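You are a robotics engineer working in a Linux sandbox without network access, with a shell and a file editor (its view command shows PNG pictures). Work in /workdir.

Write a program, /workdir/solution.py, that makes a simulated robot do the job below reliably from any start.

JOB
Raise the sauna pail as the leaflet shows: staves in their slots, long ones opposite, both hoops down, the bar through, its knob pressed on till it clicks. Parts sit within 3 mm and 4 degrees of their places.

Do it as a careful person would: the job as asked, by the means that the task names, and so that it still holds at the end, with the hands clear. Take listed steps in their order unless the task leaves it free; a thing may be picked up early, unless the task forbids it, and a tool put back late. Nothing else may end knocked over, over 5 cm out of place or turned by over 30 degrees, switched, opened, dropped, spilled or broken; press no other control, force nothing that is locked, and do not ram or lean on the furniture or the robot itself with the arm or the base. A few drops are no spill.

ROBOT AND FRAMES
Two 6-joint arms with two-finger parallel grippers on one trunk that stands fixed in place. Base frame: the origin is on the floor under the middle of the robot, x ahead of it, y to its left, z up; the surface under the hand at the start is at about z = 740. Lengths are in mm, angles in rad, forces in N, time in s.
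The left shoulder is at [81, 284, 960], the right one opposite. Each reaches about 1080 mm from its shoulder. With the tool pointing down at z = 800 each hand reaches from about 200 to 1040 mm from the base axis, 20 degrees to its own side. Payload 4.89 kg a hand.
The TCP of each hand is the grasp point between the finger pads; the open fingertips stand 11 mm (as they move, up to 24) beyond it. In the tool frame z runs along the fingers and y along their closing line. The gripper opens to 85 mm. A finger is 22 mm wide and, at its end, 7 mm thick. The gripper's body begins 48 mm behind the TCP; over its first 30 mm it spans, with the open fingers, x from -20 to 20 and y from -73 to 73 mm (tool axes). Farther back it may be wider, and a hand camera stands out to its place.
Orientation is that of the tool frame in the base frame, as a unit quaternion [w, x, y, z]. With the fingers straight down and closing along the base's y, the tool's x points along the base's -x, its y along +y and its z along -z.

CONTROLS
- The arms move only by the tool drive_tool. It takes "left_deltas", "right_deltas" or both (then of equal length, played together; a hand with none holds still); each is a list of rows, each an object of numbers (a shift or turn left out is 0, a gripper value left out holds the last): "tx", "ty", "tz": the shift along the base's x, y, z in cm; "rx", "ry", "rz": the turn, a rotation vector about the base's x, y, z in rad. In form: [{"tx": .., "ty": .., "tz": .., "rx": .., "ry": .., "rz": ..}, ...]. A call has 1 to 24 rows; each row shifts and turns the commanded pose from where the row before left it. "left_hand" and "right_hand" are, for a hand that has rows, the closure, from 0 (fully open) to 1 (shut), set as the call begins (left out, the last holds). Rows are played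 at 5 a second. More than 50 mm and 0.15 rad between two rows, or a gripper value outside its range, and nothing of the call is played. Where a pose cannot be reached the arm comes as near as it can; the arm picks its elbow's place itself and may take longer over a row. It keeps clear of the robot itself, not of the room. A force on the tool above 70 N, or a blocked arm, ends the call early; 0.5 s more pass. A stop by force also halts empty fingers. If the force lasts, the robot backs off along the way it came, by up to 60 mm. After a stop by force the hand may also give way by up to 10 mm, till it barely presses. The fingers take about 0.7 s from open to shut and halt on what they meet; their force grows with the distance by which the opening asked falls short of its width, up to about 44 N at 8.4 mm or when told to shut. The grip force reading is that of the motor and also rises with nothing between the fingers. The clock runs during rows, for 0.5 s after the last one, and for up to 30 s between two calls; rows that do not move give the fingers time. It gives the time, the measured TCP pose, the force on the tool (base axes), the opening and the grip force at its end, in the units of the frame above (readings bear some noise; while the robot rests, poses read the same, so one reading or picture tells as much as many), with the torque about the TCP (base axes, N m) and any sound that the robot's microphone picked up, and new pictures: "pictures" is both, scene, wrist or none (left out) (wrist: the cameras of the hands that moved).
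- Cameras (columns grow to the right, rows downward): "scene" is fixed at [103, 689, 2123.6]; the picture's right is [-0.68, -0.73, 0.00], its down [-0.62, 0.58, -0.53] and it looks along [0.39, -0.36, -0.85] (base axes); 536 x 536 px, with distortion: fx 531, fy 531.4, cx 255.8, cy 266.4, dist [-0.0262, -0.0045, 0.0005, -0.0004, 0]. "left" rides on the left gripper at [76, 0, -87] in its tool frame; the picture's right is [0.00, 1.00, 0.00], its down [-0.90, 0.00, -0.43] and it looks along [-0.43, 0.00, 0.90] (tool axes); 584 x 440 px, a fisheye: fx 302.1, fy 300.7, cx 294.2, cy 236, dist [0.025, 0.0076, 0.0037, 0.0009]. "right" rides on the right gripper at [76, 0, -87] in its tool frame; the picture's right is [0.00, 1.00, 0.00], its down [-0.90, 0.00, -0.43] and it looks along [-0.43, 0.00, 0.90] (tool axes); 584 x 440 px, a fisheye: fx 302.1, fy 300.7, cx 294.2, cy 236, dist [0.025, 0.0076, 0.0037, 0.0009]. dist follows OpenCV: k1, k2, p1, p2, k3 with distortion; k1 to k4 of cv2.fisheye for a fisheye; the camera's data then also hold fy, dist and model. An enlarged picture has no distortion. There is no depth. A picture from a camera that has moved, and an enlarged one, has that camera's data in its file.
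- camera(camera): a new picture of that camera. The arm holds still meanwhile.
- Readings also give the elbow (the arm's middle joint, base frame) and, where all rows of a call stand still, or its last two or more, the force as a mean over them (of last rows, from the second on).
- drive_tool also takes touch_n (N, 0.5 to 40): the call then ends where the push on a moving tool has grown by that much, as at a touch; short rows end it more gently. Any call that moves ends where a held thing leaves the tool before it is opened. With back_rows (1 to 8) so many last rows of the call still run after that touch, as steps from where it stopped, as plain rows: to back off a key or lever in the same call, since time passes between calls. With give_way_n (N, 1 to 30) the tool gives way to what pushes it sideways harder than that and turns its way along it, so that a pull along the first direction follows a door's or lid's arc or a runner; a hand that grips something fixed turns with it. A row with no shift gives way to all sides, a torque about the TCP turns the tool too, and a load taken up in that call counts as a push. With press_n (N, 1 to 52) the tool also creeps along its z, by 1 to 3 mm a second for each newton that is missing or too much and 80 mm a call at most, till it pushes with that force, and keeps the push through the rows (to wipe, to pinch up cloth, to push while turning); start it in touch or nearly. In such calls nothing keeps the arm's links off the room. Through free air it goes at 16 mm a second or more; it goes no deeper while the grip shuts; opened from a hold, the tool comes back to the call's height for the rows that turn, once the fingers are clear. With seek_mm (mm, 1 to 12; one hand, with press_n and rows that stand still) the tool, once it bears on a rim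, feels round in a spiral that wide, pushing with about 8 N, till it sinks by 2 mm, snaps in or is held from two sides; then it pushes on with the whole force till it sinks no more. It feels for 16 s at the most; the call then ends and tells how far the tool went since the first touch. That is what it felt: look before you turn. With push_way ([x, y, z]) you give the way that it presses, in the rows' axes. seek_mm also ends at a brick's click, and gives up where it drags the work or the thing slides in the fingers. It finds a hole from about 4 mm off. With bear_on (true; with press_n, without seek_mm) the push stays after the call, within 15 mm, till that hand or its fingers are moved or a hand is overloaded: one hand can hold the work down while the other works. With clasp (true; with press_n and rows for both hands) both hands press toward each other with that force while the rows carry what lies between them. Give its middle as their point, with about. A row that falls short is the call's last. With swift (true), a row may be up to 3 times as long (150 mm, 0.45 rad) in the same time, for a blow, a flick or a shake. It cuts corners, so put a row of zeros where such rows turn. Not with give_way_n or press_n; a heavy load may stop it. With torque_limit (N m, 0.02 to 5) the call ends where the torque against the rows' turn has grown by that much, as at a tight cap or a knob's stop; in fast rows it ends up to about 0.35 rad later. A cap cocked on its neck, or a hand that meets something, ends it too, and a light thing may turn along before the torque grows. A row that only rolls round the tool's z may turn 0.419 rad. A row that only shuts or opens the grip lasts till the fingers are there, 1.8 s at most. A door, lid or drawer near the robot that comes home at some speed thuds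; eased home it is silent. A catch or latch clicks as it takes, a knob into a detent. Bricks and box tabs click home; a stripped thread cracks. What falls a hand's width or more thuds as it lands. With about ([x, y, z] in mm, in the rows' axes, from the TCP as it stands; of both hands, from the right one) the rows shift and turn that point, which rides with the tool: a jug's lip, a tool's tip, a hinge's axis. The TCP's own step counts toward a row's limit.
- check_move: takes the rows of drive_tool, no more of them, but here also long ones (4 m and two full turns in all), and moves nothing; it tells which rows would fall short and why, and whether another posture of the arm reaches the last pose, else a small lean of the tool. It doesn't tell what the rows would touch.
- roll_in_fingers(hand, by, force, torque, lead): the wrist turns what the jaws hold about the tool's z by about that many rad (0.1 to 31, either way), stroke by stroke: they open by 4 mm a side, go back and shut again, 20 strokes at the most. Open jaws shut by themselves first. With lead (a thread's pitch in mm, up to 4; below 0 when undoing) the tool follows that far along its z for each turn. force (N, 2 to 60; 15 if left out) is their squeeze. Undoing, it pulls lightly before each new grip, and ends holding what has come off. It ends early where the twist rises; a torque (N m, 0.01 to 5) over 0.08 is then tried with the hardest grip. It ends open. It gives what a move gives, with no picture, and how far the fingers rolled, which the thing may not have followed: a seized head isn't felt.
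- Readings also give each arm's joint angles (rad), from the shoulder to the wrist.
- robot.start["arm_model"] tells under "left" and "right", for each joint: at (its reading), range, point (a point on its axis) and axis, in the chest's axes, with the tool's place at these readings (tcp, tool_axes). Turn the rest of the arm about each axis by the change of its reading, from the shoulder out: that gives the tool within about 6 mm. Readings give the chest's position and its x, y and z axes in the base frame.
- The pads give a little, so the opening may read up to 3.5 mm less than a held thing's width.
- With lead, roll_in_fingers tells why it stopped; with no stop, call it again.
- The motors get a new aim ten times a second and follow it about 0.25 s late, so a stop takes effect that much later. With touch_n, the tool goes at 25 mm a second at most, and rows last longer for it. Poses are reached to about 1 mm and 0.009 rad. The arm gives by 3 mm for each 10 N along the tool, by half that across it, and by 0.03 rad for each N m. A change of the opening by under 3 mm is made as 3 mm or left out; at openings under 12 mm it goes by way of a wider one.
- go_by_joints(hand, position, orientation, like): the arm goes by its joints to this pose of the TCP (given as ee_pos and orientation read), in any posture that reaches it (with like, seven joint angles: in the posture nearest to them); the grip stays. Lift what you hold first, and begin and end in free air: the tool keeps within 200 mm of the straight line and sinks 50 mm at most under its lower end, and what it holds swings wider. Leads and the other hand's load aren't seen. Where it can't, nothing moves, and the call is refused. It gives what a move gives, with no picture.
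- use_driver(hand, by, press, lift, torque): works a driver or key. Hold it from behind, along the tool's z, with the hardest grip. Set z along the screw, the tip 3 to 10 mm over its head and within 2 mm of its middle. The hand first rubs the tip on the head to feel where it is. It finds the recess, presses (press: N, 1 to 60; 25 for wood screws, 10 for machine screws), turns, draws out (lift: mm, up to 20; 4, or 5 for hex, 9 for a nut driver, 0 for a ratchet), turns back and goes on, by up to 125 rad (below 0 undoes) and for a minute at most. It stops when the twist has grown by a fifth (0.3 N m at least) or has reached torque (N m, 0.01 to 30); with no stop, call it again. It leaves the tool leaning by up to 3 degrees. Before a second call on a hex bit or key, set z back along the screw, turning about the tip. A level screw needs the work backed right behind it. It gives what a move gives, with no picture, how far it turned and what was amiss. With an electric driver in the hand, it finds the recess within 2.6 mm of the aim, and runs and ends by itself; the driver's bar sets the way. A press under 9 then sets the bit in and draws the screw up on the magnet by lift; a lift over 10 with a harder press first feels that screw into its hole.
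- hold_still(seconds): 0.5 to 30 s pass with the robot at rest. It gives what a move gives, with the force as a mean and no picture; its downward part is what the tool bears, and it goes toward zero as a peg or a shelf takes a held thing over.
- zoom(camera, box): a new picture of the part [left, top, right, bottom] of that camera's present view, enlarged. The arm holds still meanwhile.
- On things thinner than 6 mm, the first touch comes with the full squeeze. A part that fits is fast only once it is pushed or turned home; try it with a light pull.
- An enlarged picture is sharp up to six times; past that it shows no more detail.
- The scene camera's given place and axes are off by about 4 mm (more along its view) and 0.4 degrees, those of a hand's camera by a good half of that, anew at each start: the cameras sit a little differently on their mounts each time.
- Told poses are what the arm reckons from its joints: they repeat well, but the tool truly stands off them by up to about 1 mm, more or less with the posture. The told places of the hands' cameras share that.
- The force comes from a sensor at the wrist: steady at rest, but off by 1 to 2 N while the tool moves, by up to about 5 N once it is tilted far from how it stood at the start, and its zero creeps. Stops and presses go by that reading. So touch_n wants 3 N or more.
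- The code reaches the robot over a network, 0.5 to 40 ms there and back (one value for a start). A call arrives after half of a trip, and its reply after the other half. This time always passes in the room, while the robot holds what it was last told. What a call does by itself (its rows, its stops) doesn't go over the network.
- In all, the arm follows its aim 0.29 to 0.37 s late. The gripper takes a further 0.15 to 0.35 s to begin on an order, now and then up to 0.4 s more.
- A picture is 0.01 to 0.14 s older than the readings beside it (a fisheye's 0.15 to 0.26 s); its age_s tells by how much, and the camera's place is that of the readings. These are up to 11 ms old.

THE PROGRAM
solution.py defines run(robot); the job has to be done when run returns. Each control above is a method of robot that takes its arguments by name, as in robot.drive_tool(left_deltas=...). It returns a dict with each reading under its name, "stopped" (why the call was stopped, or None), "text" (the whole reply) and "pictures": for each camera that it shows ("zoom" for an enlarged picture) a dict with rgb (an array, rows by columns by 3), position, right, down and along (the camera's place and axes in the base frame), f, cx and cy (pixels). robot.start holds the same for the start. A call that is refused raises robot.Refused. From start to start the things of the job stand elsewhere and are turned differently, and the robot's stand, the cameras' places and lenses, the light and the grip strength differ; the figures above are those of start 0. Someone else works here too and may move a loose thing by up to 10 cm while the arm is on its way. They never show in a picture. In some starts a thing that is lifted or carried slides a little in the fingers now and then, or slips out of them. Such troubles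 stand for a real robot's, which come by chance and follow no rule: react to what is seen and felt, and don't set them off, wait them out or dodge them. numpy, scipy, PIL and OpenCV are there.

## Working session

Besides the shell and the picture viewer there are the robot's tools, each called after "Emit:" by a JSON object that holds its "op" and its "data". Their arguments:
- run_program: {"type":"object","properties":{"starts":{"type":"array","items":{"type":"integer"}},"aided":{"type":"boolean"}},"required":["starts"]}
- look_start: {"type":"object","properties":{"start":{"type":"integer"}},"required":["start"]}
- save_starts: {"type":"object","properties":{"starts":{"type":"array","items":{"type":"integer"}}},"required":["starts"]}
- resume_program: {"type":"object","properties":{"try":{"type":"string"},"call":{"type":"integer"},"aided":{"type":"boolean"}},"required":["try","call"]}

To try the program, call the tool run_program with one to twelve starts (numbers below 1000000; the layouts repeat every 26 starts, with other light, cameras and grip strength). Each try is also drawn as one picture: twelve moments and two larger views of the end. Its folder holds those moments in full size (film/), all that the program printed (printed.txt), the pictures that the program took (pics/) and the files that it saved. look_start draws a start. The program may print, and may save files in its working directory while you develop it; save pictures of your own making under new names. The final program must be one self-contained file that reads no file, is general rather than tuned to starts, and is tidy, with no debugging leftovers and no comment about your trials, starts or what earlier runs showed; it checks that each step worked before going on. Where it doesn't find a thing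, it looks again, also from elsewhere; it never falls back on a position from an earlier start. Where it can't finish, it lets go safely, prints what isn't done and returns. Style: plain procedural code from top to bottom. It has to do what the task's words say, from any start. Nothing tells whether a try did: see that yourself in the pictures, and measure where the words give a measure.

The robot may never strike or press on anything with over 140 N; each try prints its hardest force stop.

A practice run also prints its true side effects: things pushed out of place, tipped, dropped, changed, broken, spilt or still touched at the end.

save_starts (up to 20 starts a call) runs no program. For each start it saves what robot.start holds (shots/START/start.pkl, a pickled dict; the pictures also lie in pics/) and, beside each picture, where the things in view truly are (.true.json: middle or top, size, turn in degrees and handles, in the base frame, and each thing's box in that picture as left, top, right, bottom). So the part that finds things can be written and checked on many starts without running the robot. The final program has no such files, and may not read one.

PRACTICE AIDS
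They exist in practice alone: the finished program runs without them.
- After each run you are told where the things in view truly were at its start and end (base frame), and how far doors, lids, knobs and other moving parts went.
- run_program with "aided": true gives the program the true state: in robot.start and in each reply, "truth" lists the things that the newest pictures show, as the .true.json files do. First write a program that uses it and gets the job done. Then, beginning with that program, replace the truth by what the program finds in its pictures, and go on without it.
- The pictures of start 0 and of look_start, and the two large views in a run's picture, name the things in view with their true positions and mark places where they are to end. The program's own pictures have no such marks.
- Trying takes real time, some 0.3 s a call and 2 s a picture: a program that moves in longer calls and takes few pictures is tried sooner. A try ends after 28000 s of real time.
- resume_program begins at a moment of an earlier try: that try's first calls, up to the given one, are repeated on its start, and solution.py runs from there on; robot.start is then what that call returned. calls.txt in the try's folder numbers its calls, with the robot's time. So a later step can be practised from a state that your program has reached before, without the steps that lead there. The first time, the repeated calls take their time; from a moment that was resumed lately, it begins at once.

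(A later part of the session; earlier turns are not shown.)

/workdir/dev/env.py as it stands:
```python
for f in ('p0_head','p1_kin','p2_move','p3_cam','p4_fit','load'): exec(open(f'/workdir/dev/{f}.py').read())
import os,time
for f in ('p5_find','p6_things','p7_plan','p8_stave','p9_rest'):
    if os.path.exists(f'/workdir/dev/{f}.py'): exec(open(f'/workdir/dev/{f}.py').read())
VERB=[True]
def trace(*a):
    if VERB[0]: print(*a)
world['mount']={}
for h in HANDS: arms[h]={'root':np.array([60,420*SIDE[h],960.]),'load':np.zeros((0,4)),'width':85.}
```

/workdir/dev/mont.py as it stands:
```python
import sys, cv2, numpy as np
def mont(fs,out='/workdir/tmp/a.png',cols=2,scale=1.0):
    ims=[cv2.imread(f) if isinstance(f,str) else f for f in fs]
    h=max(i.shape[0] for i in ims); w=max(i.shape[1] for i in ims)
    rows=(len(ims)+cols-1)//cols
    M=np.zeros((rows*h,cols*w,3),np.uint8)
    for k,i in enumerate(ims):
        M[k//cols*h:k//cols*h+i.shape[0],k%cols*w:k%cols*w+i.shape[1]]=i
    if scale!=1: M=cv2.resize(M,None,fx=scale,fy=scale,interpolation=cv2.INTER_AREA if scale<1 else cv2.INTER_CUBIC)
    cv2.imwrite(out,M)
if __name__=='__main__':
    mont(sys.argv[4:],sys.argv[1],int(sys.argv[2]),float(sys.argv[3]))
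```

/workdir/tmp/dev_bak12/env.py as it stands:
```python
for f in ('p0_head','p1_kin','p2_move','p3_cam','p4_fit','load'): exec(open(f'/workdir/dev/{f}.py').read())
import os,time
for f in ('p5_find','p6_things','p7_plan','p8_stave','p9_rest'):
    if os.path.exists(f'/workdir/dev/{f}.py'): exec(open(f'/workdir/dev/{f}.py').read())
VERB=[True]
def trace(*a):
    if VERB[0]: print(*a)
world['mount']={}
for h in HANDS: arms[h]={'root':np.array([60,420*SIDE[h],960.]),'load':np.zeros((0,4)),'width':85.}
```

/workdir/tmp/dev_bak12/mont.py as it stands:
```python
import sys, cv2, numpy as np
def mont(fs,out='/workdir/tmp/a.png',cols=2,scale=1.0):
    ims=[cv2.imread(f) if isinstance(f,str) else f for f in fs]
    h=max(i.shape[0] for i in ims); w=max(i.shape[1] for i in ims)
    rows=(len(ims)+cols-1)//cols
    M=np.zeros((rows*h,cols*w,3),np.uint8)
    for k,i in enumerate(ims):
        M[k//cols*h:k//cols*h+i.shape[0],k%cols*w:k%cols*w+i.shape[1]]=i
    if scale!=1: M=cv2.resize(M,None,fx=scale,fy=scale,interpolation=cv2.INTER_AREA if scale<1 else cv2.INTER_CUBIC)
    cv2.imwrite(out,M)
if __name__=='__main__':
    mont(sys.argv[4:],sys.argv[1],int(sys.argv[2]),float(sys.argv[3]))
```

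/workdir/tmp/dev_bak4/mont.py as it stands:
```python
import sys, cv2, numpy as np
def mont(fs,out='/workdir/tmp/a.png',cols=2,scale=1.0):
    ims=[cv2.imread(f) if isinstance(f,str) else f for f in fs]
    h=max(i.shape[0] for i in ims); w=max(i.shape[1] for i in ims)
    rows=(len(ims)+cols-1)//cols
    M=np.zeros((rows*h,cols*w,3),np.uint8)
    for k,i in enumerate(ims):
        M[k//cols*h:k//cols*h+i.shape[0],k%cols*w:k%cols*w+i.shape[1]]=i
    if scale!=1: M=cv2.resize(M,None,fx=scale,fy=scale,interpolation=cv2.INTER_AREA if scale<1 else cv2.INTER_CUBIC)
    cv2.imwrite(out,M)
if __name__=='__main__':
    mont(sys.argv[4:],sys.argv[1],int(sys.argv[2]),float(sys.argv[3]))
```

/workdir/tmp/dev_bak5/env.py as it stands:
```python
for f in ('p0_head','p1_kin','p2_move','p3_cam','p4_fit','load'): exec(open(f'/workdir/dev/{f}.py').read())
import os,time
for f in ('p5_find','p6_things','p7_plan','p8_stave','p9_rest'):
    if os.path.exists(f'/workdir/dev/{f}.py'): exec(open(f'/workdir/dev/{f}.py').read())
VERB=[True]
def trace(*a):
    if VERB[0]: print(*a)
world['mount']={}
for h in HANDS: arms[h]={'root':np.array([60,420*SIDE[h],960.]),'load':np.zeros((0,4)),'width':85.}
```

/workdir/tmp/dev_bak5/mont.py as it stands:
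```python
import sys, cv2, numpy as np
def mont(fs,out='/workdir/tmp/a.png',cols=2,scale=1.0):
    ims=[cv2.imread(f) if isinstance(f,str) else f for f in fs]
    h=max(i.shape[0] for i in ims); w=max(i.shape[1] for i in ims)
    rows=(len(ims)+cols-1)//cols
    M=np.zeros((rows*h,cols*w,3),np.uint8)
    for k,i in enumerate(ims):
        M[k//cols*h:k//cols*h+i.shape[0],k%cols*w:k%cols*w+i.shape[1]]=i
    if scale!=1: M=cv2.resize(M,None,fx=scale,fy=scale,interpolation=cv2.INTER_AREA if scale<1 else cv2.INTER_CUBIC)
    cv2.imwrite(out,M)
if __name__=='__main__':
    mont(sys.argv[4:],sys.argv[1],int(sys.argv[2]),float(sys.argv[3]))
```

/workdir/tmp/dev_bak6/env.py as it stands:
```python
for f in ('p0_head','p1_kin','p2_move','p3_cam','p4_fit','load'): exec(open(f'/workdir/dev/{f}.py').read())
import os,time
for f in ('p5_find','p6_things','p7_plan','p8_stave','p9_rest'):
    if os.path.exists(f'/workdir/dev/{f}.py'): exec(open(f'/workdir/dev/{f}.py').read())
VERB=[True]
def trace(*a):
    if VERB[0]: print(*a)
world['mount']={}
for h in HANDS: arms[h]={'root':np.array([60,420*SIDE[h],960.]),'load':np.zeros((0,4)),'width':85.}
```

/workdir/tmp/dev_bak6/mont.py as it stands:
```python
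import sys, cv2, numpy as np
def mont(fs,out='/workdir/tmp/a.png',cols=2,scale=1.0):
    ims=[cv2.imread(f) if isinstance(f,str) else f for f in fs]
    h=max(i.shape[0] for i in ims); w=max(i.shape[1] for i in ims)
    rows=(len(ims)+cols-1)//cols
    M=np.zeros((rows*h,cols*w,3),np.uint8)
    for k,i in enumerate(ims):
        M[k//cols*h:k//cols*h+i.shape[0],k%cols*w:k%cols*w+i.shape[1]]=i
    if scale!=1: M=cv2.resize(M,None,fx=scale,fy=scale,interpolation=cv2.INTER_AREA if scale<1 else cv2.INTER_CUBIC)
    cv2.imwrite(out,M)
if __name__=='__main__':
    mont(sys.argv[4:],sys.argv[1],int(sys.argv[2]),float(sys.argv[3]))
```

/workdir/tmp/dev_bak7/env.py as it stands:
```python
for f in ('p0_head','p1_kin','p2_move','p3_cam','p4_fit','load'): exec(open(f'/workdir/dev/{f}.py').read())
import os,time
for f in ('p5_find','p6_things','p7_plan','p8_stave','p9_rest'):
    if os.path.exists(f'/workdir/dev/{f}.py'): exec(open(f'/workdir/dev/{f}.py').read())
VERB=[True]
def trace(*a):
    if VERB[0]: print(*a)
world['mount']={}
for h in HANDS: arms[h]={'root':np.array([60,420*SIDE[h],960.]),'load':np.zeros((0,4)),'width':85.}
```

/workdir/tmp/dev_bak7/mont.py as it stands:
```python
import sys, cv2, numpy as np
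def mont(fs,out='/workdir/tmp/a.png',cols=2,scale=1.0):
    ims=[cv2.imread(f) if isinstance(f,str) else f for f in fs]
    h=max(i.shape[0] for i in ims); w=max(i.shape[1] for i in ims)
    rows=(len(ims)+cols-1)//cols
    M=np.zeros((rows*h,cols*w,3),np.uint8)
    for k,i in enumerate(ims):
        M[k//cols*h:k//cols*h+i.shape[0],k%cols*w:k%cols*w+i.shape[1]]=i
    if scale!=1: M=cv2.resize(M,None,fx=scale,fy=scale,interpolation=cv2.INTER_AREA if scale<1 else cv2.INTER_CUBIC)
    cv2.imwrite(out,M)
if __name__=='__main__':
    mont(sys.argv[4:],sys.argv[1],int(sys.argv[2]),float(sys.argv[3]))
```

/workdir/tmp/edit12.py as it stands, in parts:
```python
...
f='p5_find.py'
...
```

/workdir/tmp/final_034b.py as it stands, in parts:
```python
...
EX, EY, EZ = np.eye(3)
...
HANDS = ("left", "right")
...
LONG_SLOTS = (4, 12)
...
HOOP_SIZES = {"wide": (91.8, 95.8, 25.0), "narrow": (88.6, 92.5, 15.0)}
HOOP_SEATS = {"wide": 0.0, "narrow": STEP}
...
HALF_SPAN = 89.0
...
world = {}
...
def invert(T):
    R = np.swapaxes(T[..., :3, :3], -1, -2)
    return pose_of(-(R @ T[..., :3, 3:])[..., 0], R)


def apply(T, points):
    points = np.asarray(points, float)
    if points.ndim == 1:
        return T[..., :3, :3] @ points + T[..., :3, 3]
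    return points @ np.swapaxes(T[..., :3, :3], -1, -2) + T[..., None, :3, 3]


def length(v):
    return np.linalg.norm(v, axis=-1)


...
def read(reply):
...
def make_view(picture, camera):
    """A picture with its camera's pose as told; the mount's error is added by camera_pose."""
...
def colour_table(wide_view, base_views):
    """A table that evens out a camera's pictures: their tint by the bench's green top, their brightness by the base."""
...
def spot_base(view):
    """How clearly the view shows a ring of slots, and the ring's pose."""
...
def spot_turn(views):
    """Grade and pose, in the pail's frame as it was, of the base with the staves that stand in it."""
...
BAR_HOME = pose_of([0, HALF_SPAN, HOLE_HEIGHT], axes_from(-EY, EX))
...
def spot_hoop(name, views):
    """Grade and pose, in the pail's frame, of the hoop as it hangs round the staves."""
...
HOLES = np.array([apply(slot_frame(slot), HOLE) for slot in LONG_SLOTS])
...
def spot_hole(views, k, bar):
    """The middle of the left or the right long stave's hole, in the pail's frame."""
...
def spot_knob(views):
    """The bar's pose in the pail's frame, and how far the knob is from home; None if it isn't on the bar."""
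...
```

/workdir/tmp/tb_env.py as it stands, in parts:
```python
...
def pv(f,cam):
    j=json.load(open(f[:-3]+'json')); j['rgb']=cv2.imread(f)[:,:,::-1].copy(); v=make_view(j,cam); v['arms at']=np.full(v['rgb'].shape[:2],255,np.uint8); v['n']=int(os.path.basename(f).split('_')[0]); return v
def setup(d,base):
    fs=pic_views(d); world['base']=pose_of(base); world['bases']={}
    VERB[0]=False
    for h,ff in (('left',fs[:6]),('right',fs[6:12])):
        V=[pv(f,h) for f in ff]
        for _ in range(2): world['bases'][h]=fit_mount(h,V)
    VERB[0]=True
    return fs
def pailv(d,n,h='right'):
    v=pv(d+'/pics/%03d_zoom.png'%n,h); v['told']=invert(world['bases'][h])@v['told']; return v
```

```bash
cd /workdir; cmp solution.py tmp/final_034b.py && cmp solution.py runs/034_start142/solution.py && echo same; cat dev/ends.py; python3 dev/ends.py 034 tmp/a.png; ls runs/034_start142/film
```

```text
same
import sys,glob,os,cv2,numpy as np
sys.path.insert(0,'/workdir/dev')
from mont import mont
ims=[]
for d in sorted(glob.glob('/workdir/runs/%s_start*'%sys.argv[1]),key=lambda d:int(d.split('start')[1])):
    fs=sorted(glob.glob(d+'/pics/*zoom.png'),key=lambda f:int(os.path.basename(f).split('_')[0]))
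    for k in (-7,-1):
        im=cv2.resize(cv2.imread(fs[k]),(300,300),interpolation=cv2.INTER_AREA); cv2.putText(im,d.split('start')[1],(3,18),0,0.7,(0,255,255),2); ims.append(im)
mont(ims,sys.argv[2],6,1.0)
00_0s.png
01_38s.png
02_124s.png
03_175s.png
04_250s.png
05_354s.png
06_552s.png
07_762s.png
08_945s.png
09_1103s.png
10_1357s.png
11_1538s.png
```

View /workdir/tmp/a.png

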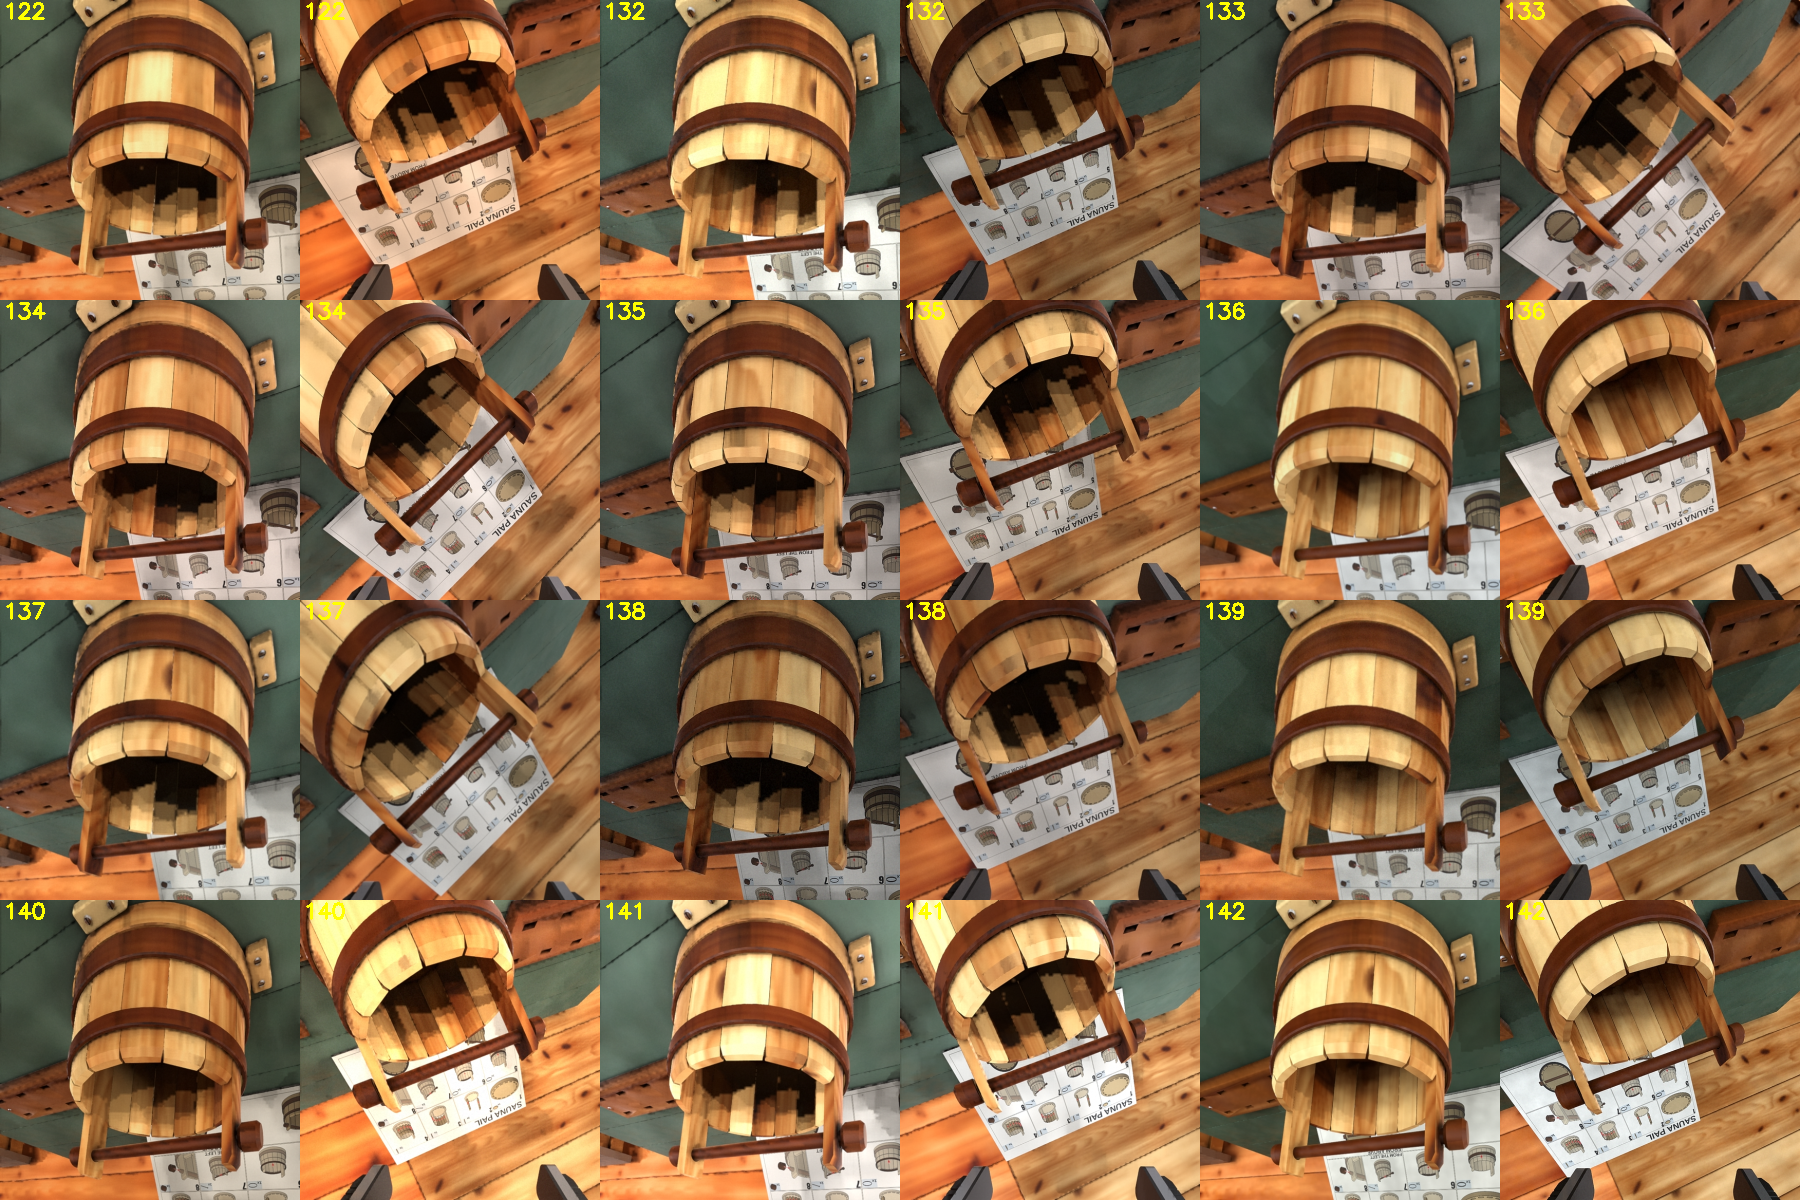

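```bash
cd /workdir; cat tmp/tb_env.py; cat dev/seats.py; grep -n "def true_up" -B2 -A62 dev/p9_rest.py; grep -n "def hoop_pose\|def see_hoop\|def hoop_" dev/p9_rest.py; tail -5 runs/034_start136/calls.txt | cut -c1-250
```

```text
exec(open('/workdir/dev/env.py').read())
def pic_views(d):
    fs=sorted(glob.glob(d+'/pics/*zoom.png'),key=lambda f:int(os.path.basename(f).split('_')[0]))
    return fs
def pv(f,cam):
    j=json.load(open(f[:-3]+'json')); j['rgb']=cv2.imread(f)[:,:,::-1].copy(); v=make_view(j,cam); v['arms at']=np.full(v['rgb'].shape[:2],255,np.uint8); v['n']=int(os.path.basename(f).split('_')[0]); return v
def setup(d,base):
    fs=pic_views(d); world['base']=pose_of(base); world['bases']={}
    VERB[0]=False
    for h,ff in (('left',fs[:6]),('right',fs[6:12])):
        V=[pv(f,h) for f in ff]
        for _ in range(2): world['bases'][h]=fit_mount(h,V)
    VERB[0]=True
    return fs
def pailv(d,n,h='right'):
    v=pv(d+'/pics/%03d_zoom.png'%n,h); v['told']=invert(world['bases'][h])@v['told']; return v
import sys,re,glob,numpy as np
num=lambda s:[float(x) for x in re.findall(r'-?\d+\.?\d*',s)]
rows=[]
for run in sys.argv[1:]:
  for d in sorted(glob.glob('/workdir/runs/'+run+'_start*')):
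    held=None
    for l in open(d+'/log.txt'):
        l=l[19:]
        m=re.match(r' *held (\w+) (\w+) views (\d+) (short|long) ([\d.]+) \[(.*?)\] \[(.*?)\] w ([\d.]+)',l)
        if m and m[1]==m[2]: held=m; first=True; pushes=0
        if ' push ' in l: pushes=pushes+1 if held else 0
        m=re.match(r' *seat (\d+) \((.*?)\) lag \[(.*?)\] at \[(.*?)\]',l)
        if m and first:
            first=False
            at=num(m[4]); rows.append((d.split('/')[-1],int(m[1]),held[1][0],held[3],held[4][0],float(held[5]),num(held[6]),num(held[7]),at,pushes))
print(len(rows),'fail',sum(r[8][2]>=4 for r in rows))
for r in rows:
    if r[8][2]>=4 or r[9]: print(*r)
ok=np.array([r[7] for r in rows if r[8][2]<4 and not r[9]]); print('ok rot mean/std',ok.mean(0),ok.std(0),np.percentile(np.abs(ok[:,2]),[50,75,90,100]))
530-
531-
532:def true_up(robot, name):
533-    """Looks whether hoops, long staves, bar and knob sit in their places, and sets right what doesn't."""
534-    views = view_hoops(robot)
535-    for hoop in HOOP_SIZES:
536-        grade, T = spot_hoop(hoop, views)
537-        if grade > 0.45 and not hoop_is_down(hoop, T):
538-            press_hoop(robot, hoop, T)
539-            return
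540-    views = view_bar(robot)
541-    bar, out = spot_knob(views)
542-    if out is None:
543-        raise Trouble("the knob wasn't seen in its place")
544-    leans = [length((spot_hole(views, k, bar) - HOLES[k])[:2]) for k in (0, 1)]
545-    if max(leans) < 2.4 and abs(bar[1, 3] - HALF_SPAN) < 1.8:
546-        world["fitted"].append(name)
547-        return
548-    for k in np.argsort(leans)[::-1]:
549-        if leans[k] > min(1.5, max(leans) - 0.1):
550-            set_upright(robot, k)
228:def hoop_is_down(name, T):
1086 1776.8 s zoom
1087 1779.8 s drive_tool
1088 1783.0 s drive_tool
1089 1783.0 s zoom
1090 1785.9 s drive_tool
```

```bash
cd /workdir; python3 - <<'E'
import glob,os,cv2,sys
sys.path.insert(0,'dev')
from mont import mont
ims=[]
for s in (135,136,139):
    fs=sorted(glob.glob(f'runs/034_start{s}/pics/*zoom.png'),key=lambda f:int(os.path.basename(f).split('_')[0]))
    im=cv2.resize(cv2.imread(fs[-7]),(580,580)); cv2.putText(im,str(s),(3,22),0,0.8,(0,255,255),2); ims.append(im)
mont(ims,'tmp/b.png',3,1.0)
E
```

```text
(no output)
```

View /workdir/tmp/b.png

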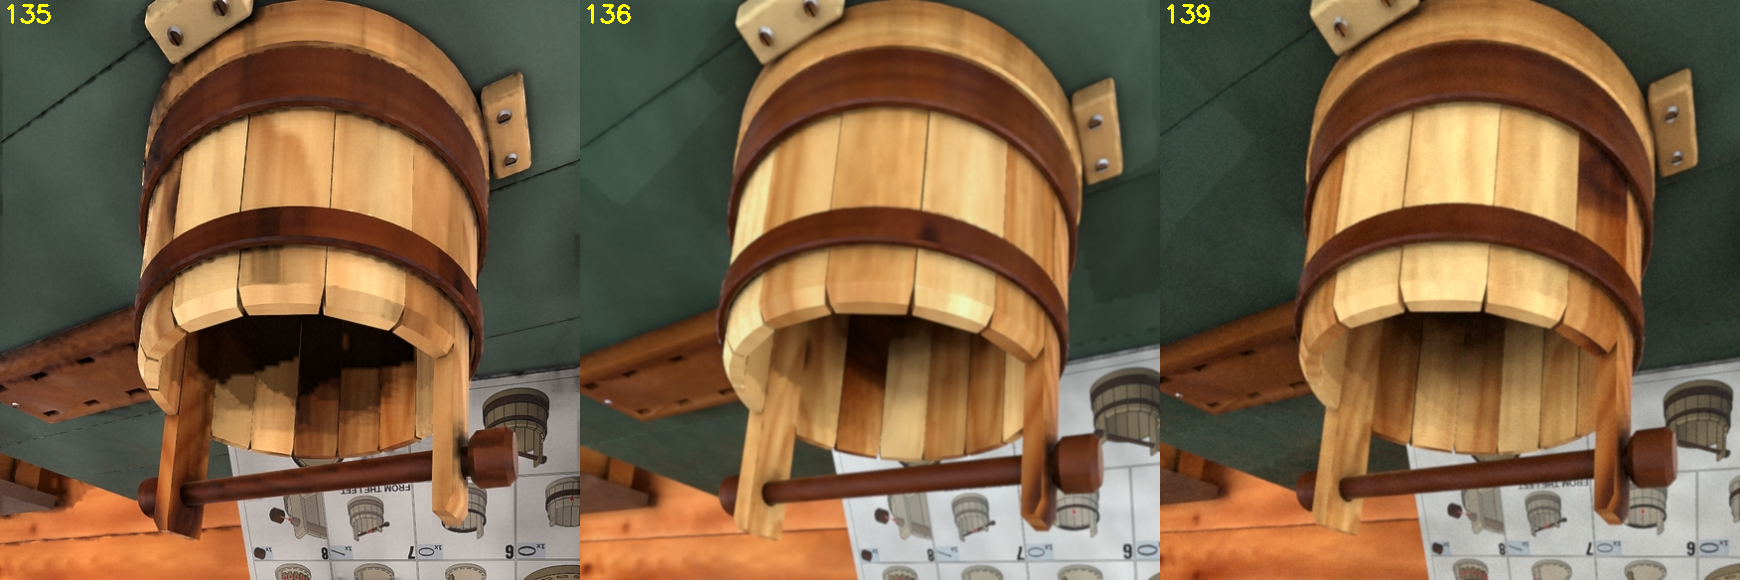

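```bash
cd /workdir; for f in view_hoops spot_hoop hoop_is_down view_bar spot_knob spot_hole spot_bar; do awk "/^def $f\\(/{p=1} p&&/^\$/{n++} p{print} n>=1&&p{exit}" dev/p9_rest.py; done; cut -d' ' -f4- runs/034_start136/calls.txt | sort | uniq -c; cat runs/034_start136/printed.txt; ls runs/034_start136
```

```text
def view_hoops(robot):
    points = np.vstack([around(z * EZ, 108) for z in (-8, TOP["long"])])
    eyes = [(hand, (x, y * SIDE[hand], 150)) for x, y in ((-220, 130), (60, 250)) for hand in HANDS]
    return view_pail(robot, points, eyes)

def spot_hoop(name, views):
    """Grade and pose, in the pail's frame, of the hoop as it hangs round the staves."""
    _, outer, height = HOOP_SIZES[name]
    z, tilt, way = grid(np.arange(HOOP_SEATS[name], TOP["long"], 3), 0.044 * np.arange(8), np.arange(20) * np.pi / 10)
    poses, ring, fits = pose_of(z[:, None] * EZ, rotation(tilt[:, None] * heading(way))), circle(outer)[::3], []
    fronts = [ring[(unit(camera_pose(view)[:3, 3] - ring) * unit(ring)).sum(1) > 0.3] for view in views]

def hoop_is_down(name, T):
    return T[2, 3] < HOOP_SEATS[name] + 2 and length(T[:2, 2]) < 0.06

def view_bar(robot):
    """Views of the bar's place, by the left hand alone while the right one holds something."""
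    points = np.stack(grid([-25, 25], [-120, 135], [HOLE_HEIGHT - 35, TOP["long"] + 8]), -1)
    hand = "left" if arms["right"]["held"] else "right"
    eyes = [(hand, (-30, 90 * SIDE[hand], 240)), ("left", (-220, 70, 70)), (hand, (-220, -70, 70))]
    return view_pail(robot, points, eyes)

def spot_knob(views):
    """The bar's pose in the pail's frame, and how far the knob is from home; None if it isn't on the bar."""
    grade, bar = spot_bar(views, [BAR_HOME @ shift(z=z) for z in (-12, -6, 0, 6)])
    if grade < 0.4:
        raise Trouble("the bar wasn't seen in its place")
    fits = [fit_model(MODELS["knob"], bar @ shift(z=2 * HALF_SPAN + out), views, (3, 1.8, 1.0), -0.7,
                      (1, 1, 3, 0.03, 0.03, 0.001), EARS) for out in (0, 4, 8)]
    knob, grade = max(fits, key=lambda fit: fit[1])
    trace("   knob", round(grade, 2), (invert(bar) @ knob)[:3, 3])  #DEV
    return bar, (invert(bar) @ knob)[2, 3] - 2 * HALF_SPAN if grade > 0.5 else None

def spot_hole(views, k, bar):
    """The middle of the left or the right long stave's hole, in the pail's frame."""
    fits = [fit_model(EAR, EARS[k][1] @ turned(lean * EY), views, (3, 1.8, 1.0), 0, (0.3, 0.3, 0.7, 0.01, 0.02, 0.015),
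                      [(MODELS["bar"], bar)]) for lean in 0.022 * np.arange(-3, 5)]
    T, grade = max(fits, key=lambda fit: fit[1])
    trace("   ear", k, round(grade, 2), apply(T, HOLE) - HOLES[k])  #DEV
    if grade < 0.4:
        raise Trouble("a long stave wasn't seen clearly")
    return apply(T, HOLE)

def spot_bar(views, guesses):
    """Grade and pose, in the pail's frame, of the bar as it lies in the holes."""
    spread = (6, 6, 6, 0.05, 0.05, 0.001)
    fits = [fit_model(MODELS["bar"], T, views, (6, 3, 1.8, 1.0), -0.7, spread, EARS) for T in guesses]
    bar, grade = max(fits, key=lambda fit: fit[1])
    trace("   bar views", views[0].get("n"), round(grade, 2), "head", bar[:3, 3], "tip", apply(bar, BAR_LENGTH * EZ))  #DEV
    return grade, bar

    772 drive_tool
    318 zoom
The pail is raised.
calls.txt
film
film.png
pics
printed.txt
solution.py
```

```bash
cd /workdir; cat > tmp/meas.py <<'E'
exec(open('/workdir/tmp/tb_env.py').read())
for d in sorted(glob.glob('/workdir/runs/034_start*')):
    s=int(d.split('start')[1]); world.clear(); world['mount']={}
    def p0(h):
        p=json.load(open(f'{d}/pics/000_{h}.json')); p['rgb']=cv2.imread(f'{d}/pics/000_{h}.png')[:,:,::-1].copy(); return make_view(p,h)
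    W={h:p0(h) for h in HANDS}
    b=max((spot_base(W[h]) for h in HANDS),key=lambda f:f[0])[1]
    fs=setup(d,b[:3,3]); VERB[0]=False
    L={h:colour_table(W[h],[pv(f,h) for f in ff]) for h,ff in (('left',fs[:6]),('right',fs[6:12]))}
    world['placed']={k:('long' if k in LONG_SLOTS else 'short') for k in range(16)}
    n=[int(os.path.basename(f).split('_')[0]) for f in fs[-7:]]
    V=[pailv(d,k,h) for k,h in zip(n,('left','right','left','right','right','left','right'))]
    for v in V: v['rgb']=cv2.LUT(v['rgb'],L[v['camera']])
    g,T=spot_turn(V[:4])
    for v in V: v['told']=invert(T)@v['told']
    line='%d base turn %.1f |'%(s,np.degrees(T[1,0]))
    for h in HOOP_SIZES:
        g,H=spot_hoop(h,V[:4]); line+=' %s g%.2f dz %.1f xy %.1f tilt %.1f |'%(h,g,H[2,3]-HOOP_SEATS[h],length(H[:2,3]),np.degrees(length(H[:2,2])))
    bar,out=spot_knob(V[4:])
    line+=' bar mid off %s tilt %.1f | knob out %.1f | ears %s'%((apply(bar,HALF_SPAN*EZ)-apply(BAR_HOME,HALF_SPAN*EZ)).round(1),np.degrees(length(np.cross(bar[:3,2],BAR_HOME[:3,2]))),out,[round(float(length(spot_hole(V[4:],k,bar)-HOLES[k])),1) for k in (0,1)])
    print(line,flush=True)
E
timeout 560 python3 tmp/meas.py
```

```text
122 base turn -0.1 | wide g0.65 dz 0.1 xy 0.4 tilt 0.2 | narrow g0.66 dz 0.6 xy 0.5 tilt 0.5 | bar mid off [-1.1 -2.1 -0.8] tilt 0.3 | knob out -2.3 | ears [0.4, 0.9]
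132 base turn -0.0 | wide g0.66 dz 1.1 xy 0.2 tilt 0.5 | narrow g0.67 dz 1.1 xy 0.5 tilt 0.2 | bar mid off [-0.5  0.7 -0.7] tilt 0.3 | knob out -0.3 | ears [2.2, 1.0]
133 base turn -0.0 | wide g0.59 dz 0.2 xy 0.9 tilt 1.8 | narrow g0.63 dz 0.1 xy 0.8 tilt 0.8 | bar mid off [-0.6  0.4 -0.7] tilt 0.1 | knob out 0.5 | ears [1.1, 1.0]
134 base turn -0.1 | wide g0.66 dz 0.4 xy 0.4 tilt 0.2 | narrow g0.67 dz 0.7 xy 0.5 tilt 0.2 | bar mid off [-0.9  0.7 -0.5] tilt 0.1 | knob out -0.4 | ears [1.2, 0.8]
135 base turn 0.1 | wide g0.69 dz 0.7 xy 0.2 tilt 0.1 | narrow g0.63 dz 1.0 xy 1.1 tilt 0.5 | bar mid off [-0.3  1.  -0.8] tilt 0.1 | knob out -0.1 | ears [0.5, 1.8]
136 base turn -1.3 | wide g0.64 dz -0.0 xy 0.1 tilt 0.5 | narrow g0.63 dz 0.5 xy 0.9 tilt 0.1 | bar mid off [-0.4 -0.3 -0.9] tilt 0.3 | knob out -0.4 | ears [0.7, 0.5]
137 base turn -0.0 | wide g0.60 dz 0.1 xy 1.0 tilt 1.4 | narrow g0.57 dz -0.2 xy 0.6 tilt 0.5 | bar mid off [-0.1 -0.5 -0.6] tilt 0.3 | knob out 0.3 | ears [1.3, 1.3]
138 base turn 0.0 | wide g0.59 dz 0.1 xy 0.5 tilt 1.9 | narrow g0.62 dz 0.7 xy 0.7 tilt 0.2 | bar mid off [-0.9 -0.2 -0.4] tilt 0.0 | knob out -0.3 | ears [1.8, 1.0]
139 base turn 0.2 | wide g0.63 dz 0.3 xy 0.3 tilt 0.4 | narrow g0.67 dz 0.6 xy 0.6 tilt 0.2 | bar mid off [-0.8  0.4 -0.9] tilt 0.4 | knob out 0.1 | ears [0.9, 1.0]
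140 base turn 0.1 | wide g0.60 dz 0.0 xy 0.4 tilt 0.8 | narrow g0.64 dz 0.4 xy 0.6 tilt 0.2 | bar mid off [-1.  -0.4 -0.6] tilt 0.1 | knob out -0.0 | ears [0.8, 0.1]
141 base turn -0.1 | wide g0.66 dz 0.9 xy 0.9 tilt 0.6 | narrow g0.65 dz 0.9 xy 1.0 tilt 0.2 | bar mid off [-0.5  0.1 -1. ] tilt 0.2 | knob out -0.4 | ears [1.1, 0.9]
142 base turn -0.1 | wide g0.64 dz 0.7 xy 0.7 tilt 0.5 | narrow g0.66 dz 0.2 xy 0.9 tilt 0.5 | bar mid off [-0.6  0.6 -0.8] tilt 0.4 | knob out 0.0 | ears [1.3, 0.2]
```

```bash
cd /workdir; for d in runs/033_start*; do echo "$d trouble=$(grep -c TROUBLE $d/log.txt) slip=$(grep TROUBLE $d/log.txt | grep -ci 'slip\|left the\|lost') thud=$(grep -ci thud $d/log.txt)"; done; cat runs/033_start*/log.txt | grep TROUBLE | cut -c20- | sed 's/[0-9]\+/N/g' | sort | uniq -c | sort -rn | head -14; echo; grep -n "#" solution.py | grep -v -- "-----" | cut -c1-170; grep -niE "start [0-9]|trial|earlier run|debug|truth|pickle|open\(" solution.py
```

```text
runs/033_start112 trouble=4 slip=0 thud=1
runs/033_start121 trouble=4 slip=0 thud=0
runs/033_start122 trouble=12 slip=0 thud=0
runs/033_start123 trouble=0 slip=0 thud=0
runs/033_start124 trouble=5 slip=1 thud=2
runs/033_start125 trouble=4 slip=2 thud=0
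runs/033_start126 trouble=0 slip=0 thud=0
runs/033_start127 trouble=0 slip=0 thud=0
runs/033_start128 trouble=4 slip=1 thud=2
runs/033_start129 trouble=0 slip=0 thud=0
runs/033_start130 trouble=1 slip=0 thud=0
runs/033_start131 trouble=2 slip=0 thud=0
     12 TROUBLE no long stave was found that can be taken
      6 TROUBLE the fingers met something on their way down
      4 TROUBLE the part didn't stay in the fingers
      3 TROUBLE the part slipped out of the right hand
      3 TROUBLE a stave didn't go into its slot
      2 TROUBLE the stave sits otherwise in the hand than it has to
      2 TROUBLE the part isn't where it was
      1 TROUBLE the stave wasn't felt where it was seen
      1 TROUBLE the part slipped out of the left hand
      1 TROUBLE the hands found no way to meet
      1 TROUBLE the arms found no way

27:# A stave's frame lies in its shoulder: x points out of the pail and z up the stave.
31:# The long staves come first; then each side is filled from both of them towards its middle.
35:# A hoop's frame lies in the middle of its foot. Sizes are inner radius, outer radius and height.
38:# The bar's frame lies under its head and z points to its tip; the knob's lies in its mouth and z points inward.
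41:# In their places, the head and the knob stand this far from the pail's axis.
46:# What the program knows at present, filled in as it goes.
491:# All colour tests take pictures in which the bench's top has this tint and the base at least this much red.
```

```bash
cd /workdir; for d in runs/033_start*; do echo "$d slips=$(grep TROUBLE $d/log.txt | grep -c "slipped out\|didn't stay") thud=$(grep -ci thud $d/log.txt) touch=$(grep -c 'met something' $d/log.txt)"; done; cmp solution.py runs/034_start142/solution.py && echo "solution.py is the file that ran"
```

```text
runs/033_start112 slips=1 thud=1 touch=2
runs/033_start121 slips=1 thud=0 touch=3
runs/033_start122 slips=0 thud=0 touch=0
runs/033_start123 slips=0 thud=0 touch=0
runs/033_start124 slips=2 thud=2 touch=0
runs/033_start125 slips=2 thud=0 touch=0
runs/033_start126 slips=0 thud=0 touch=0
runs/033_start127 slips=0 thud=0 touch=0
runs/033_start128 slips=2 thud=2 touch=0
runs/033_start129 slips=0 thud=0 touch=0
runs/033_start130 slips=0 thud=0 touch=1
runs/033_start131 slips=0 thud=0 touch=0
solution.py is the file that ran
```

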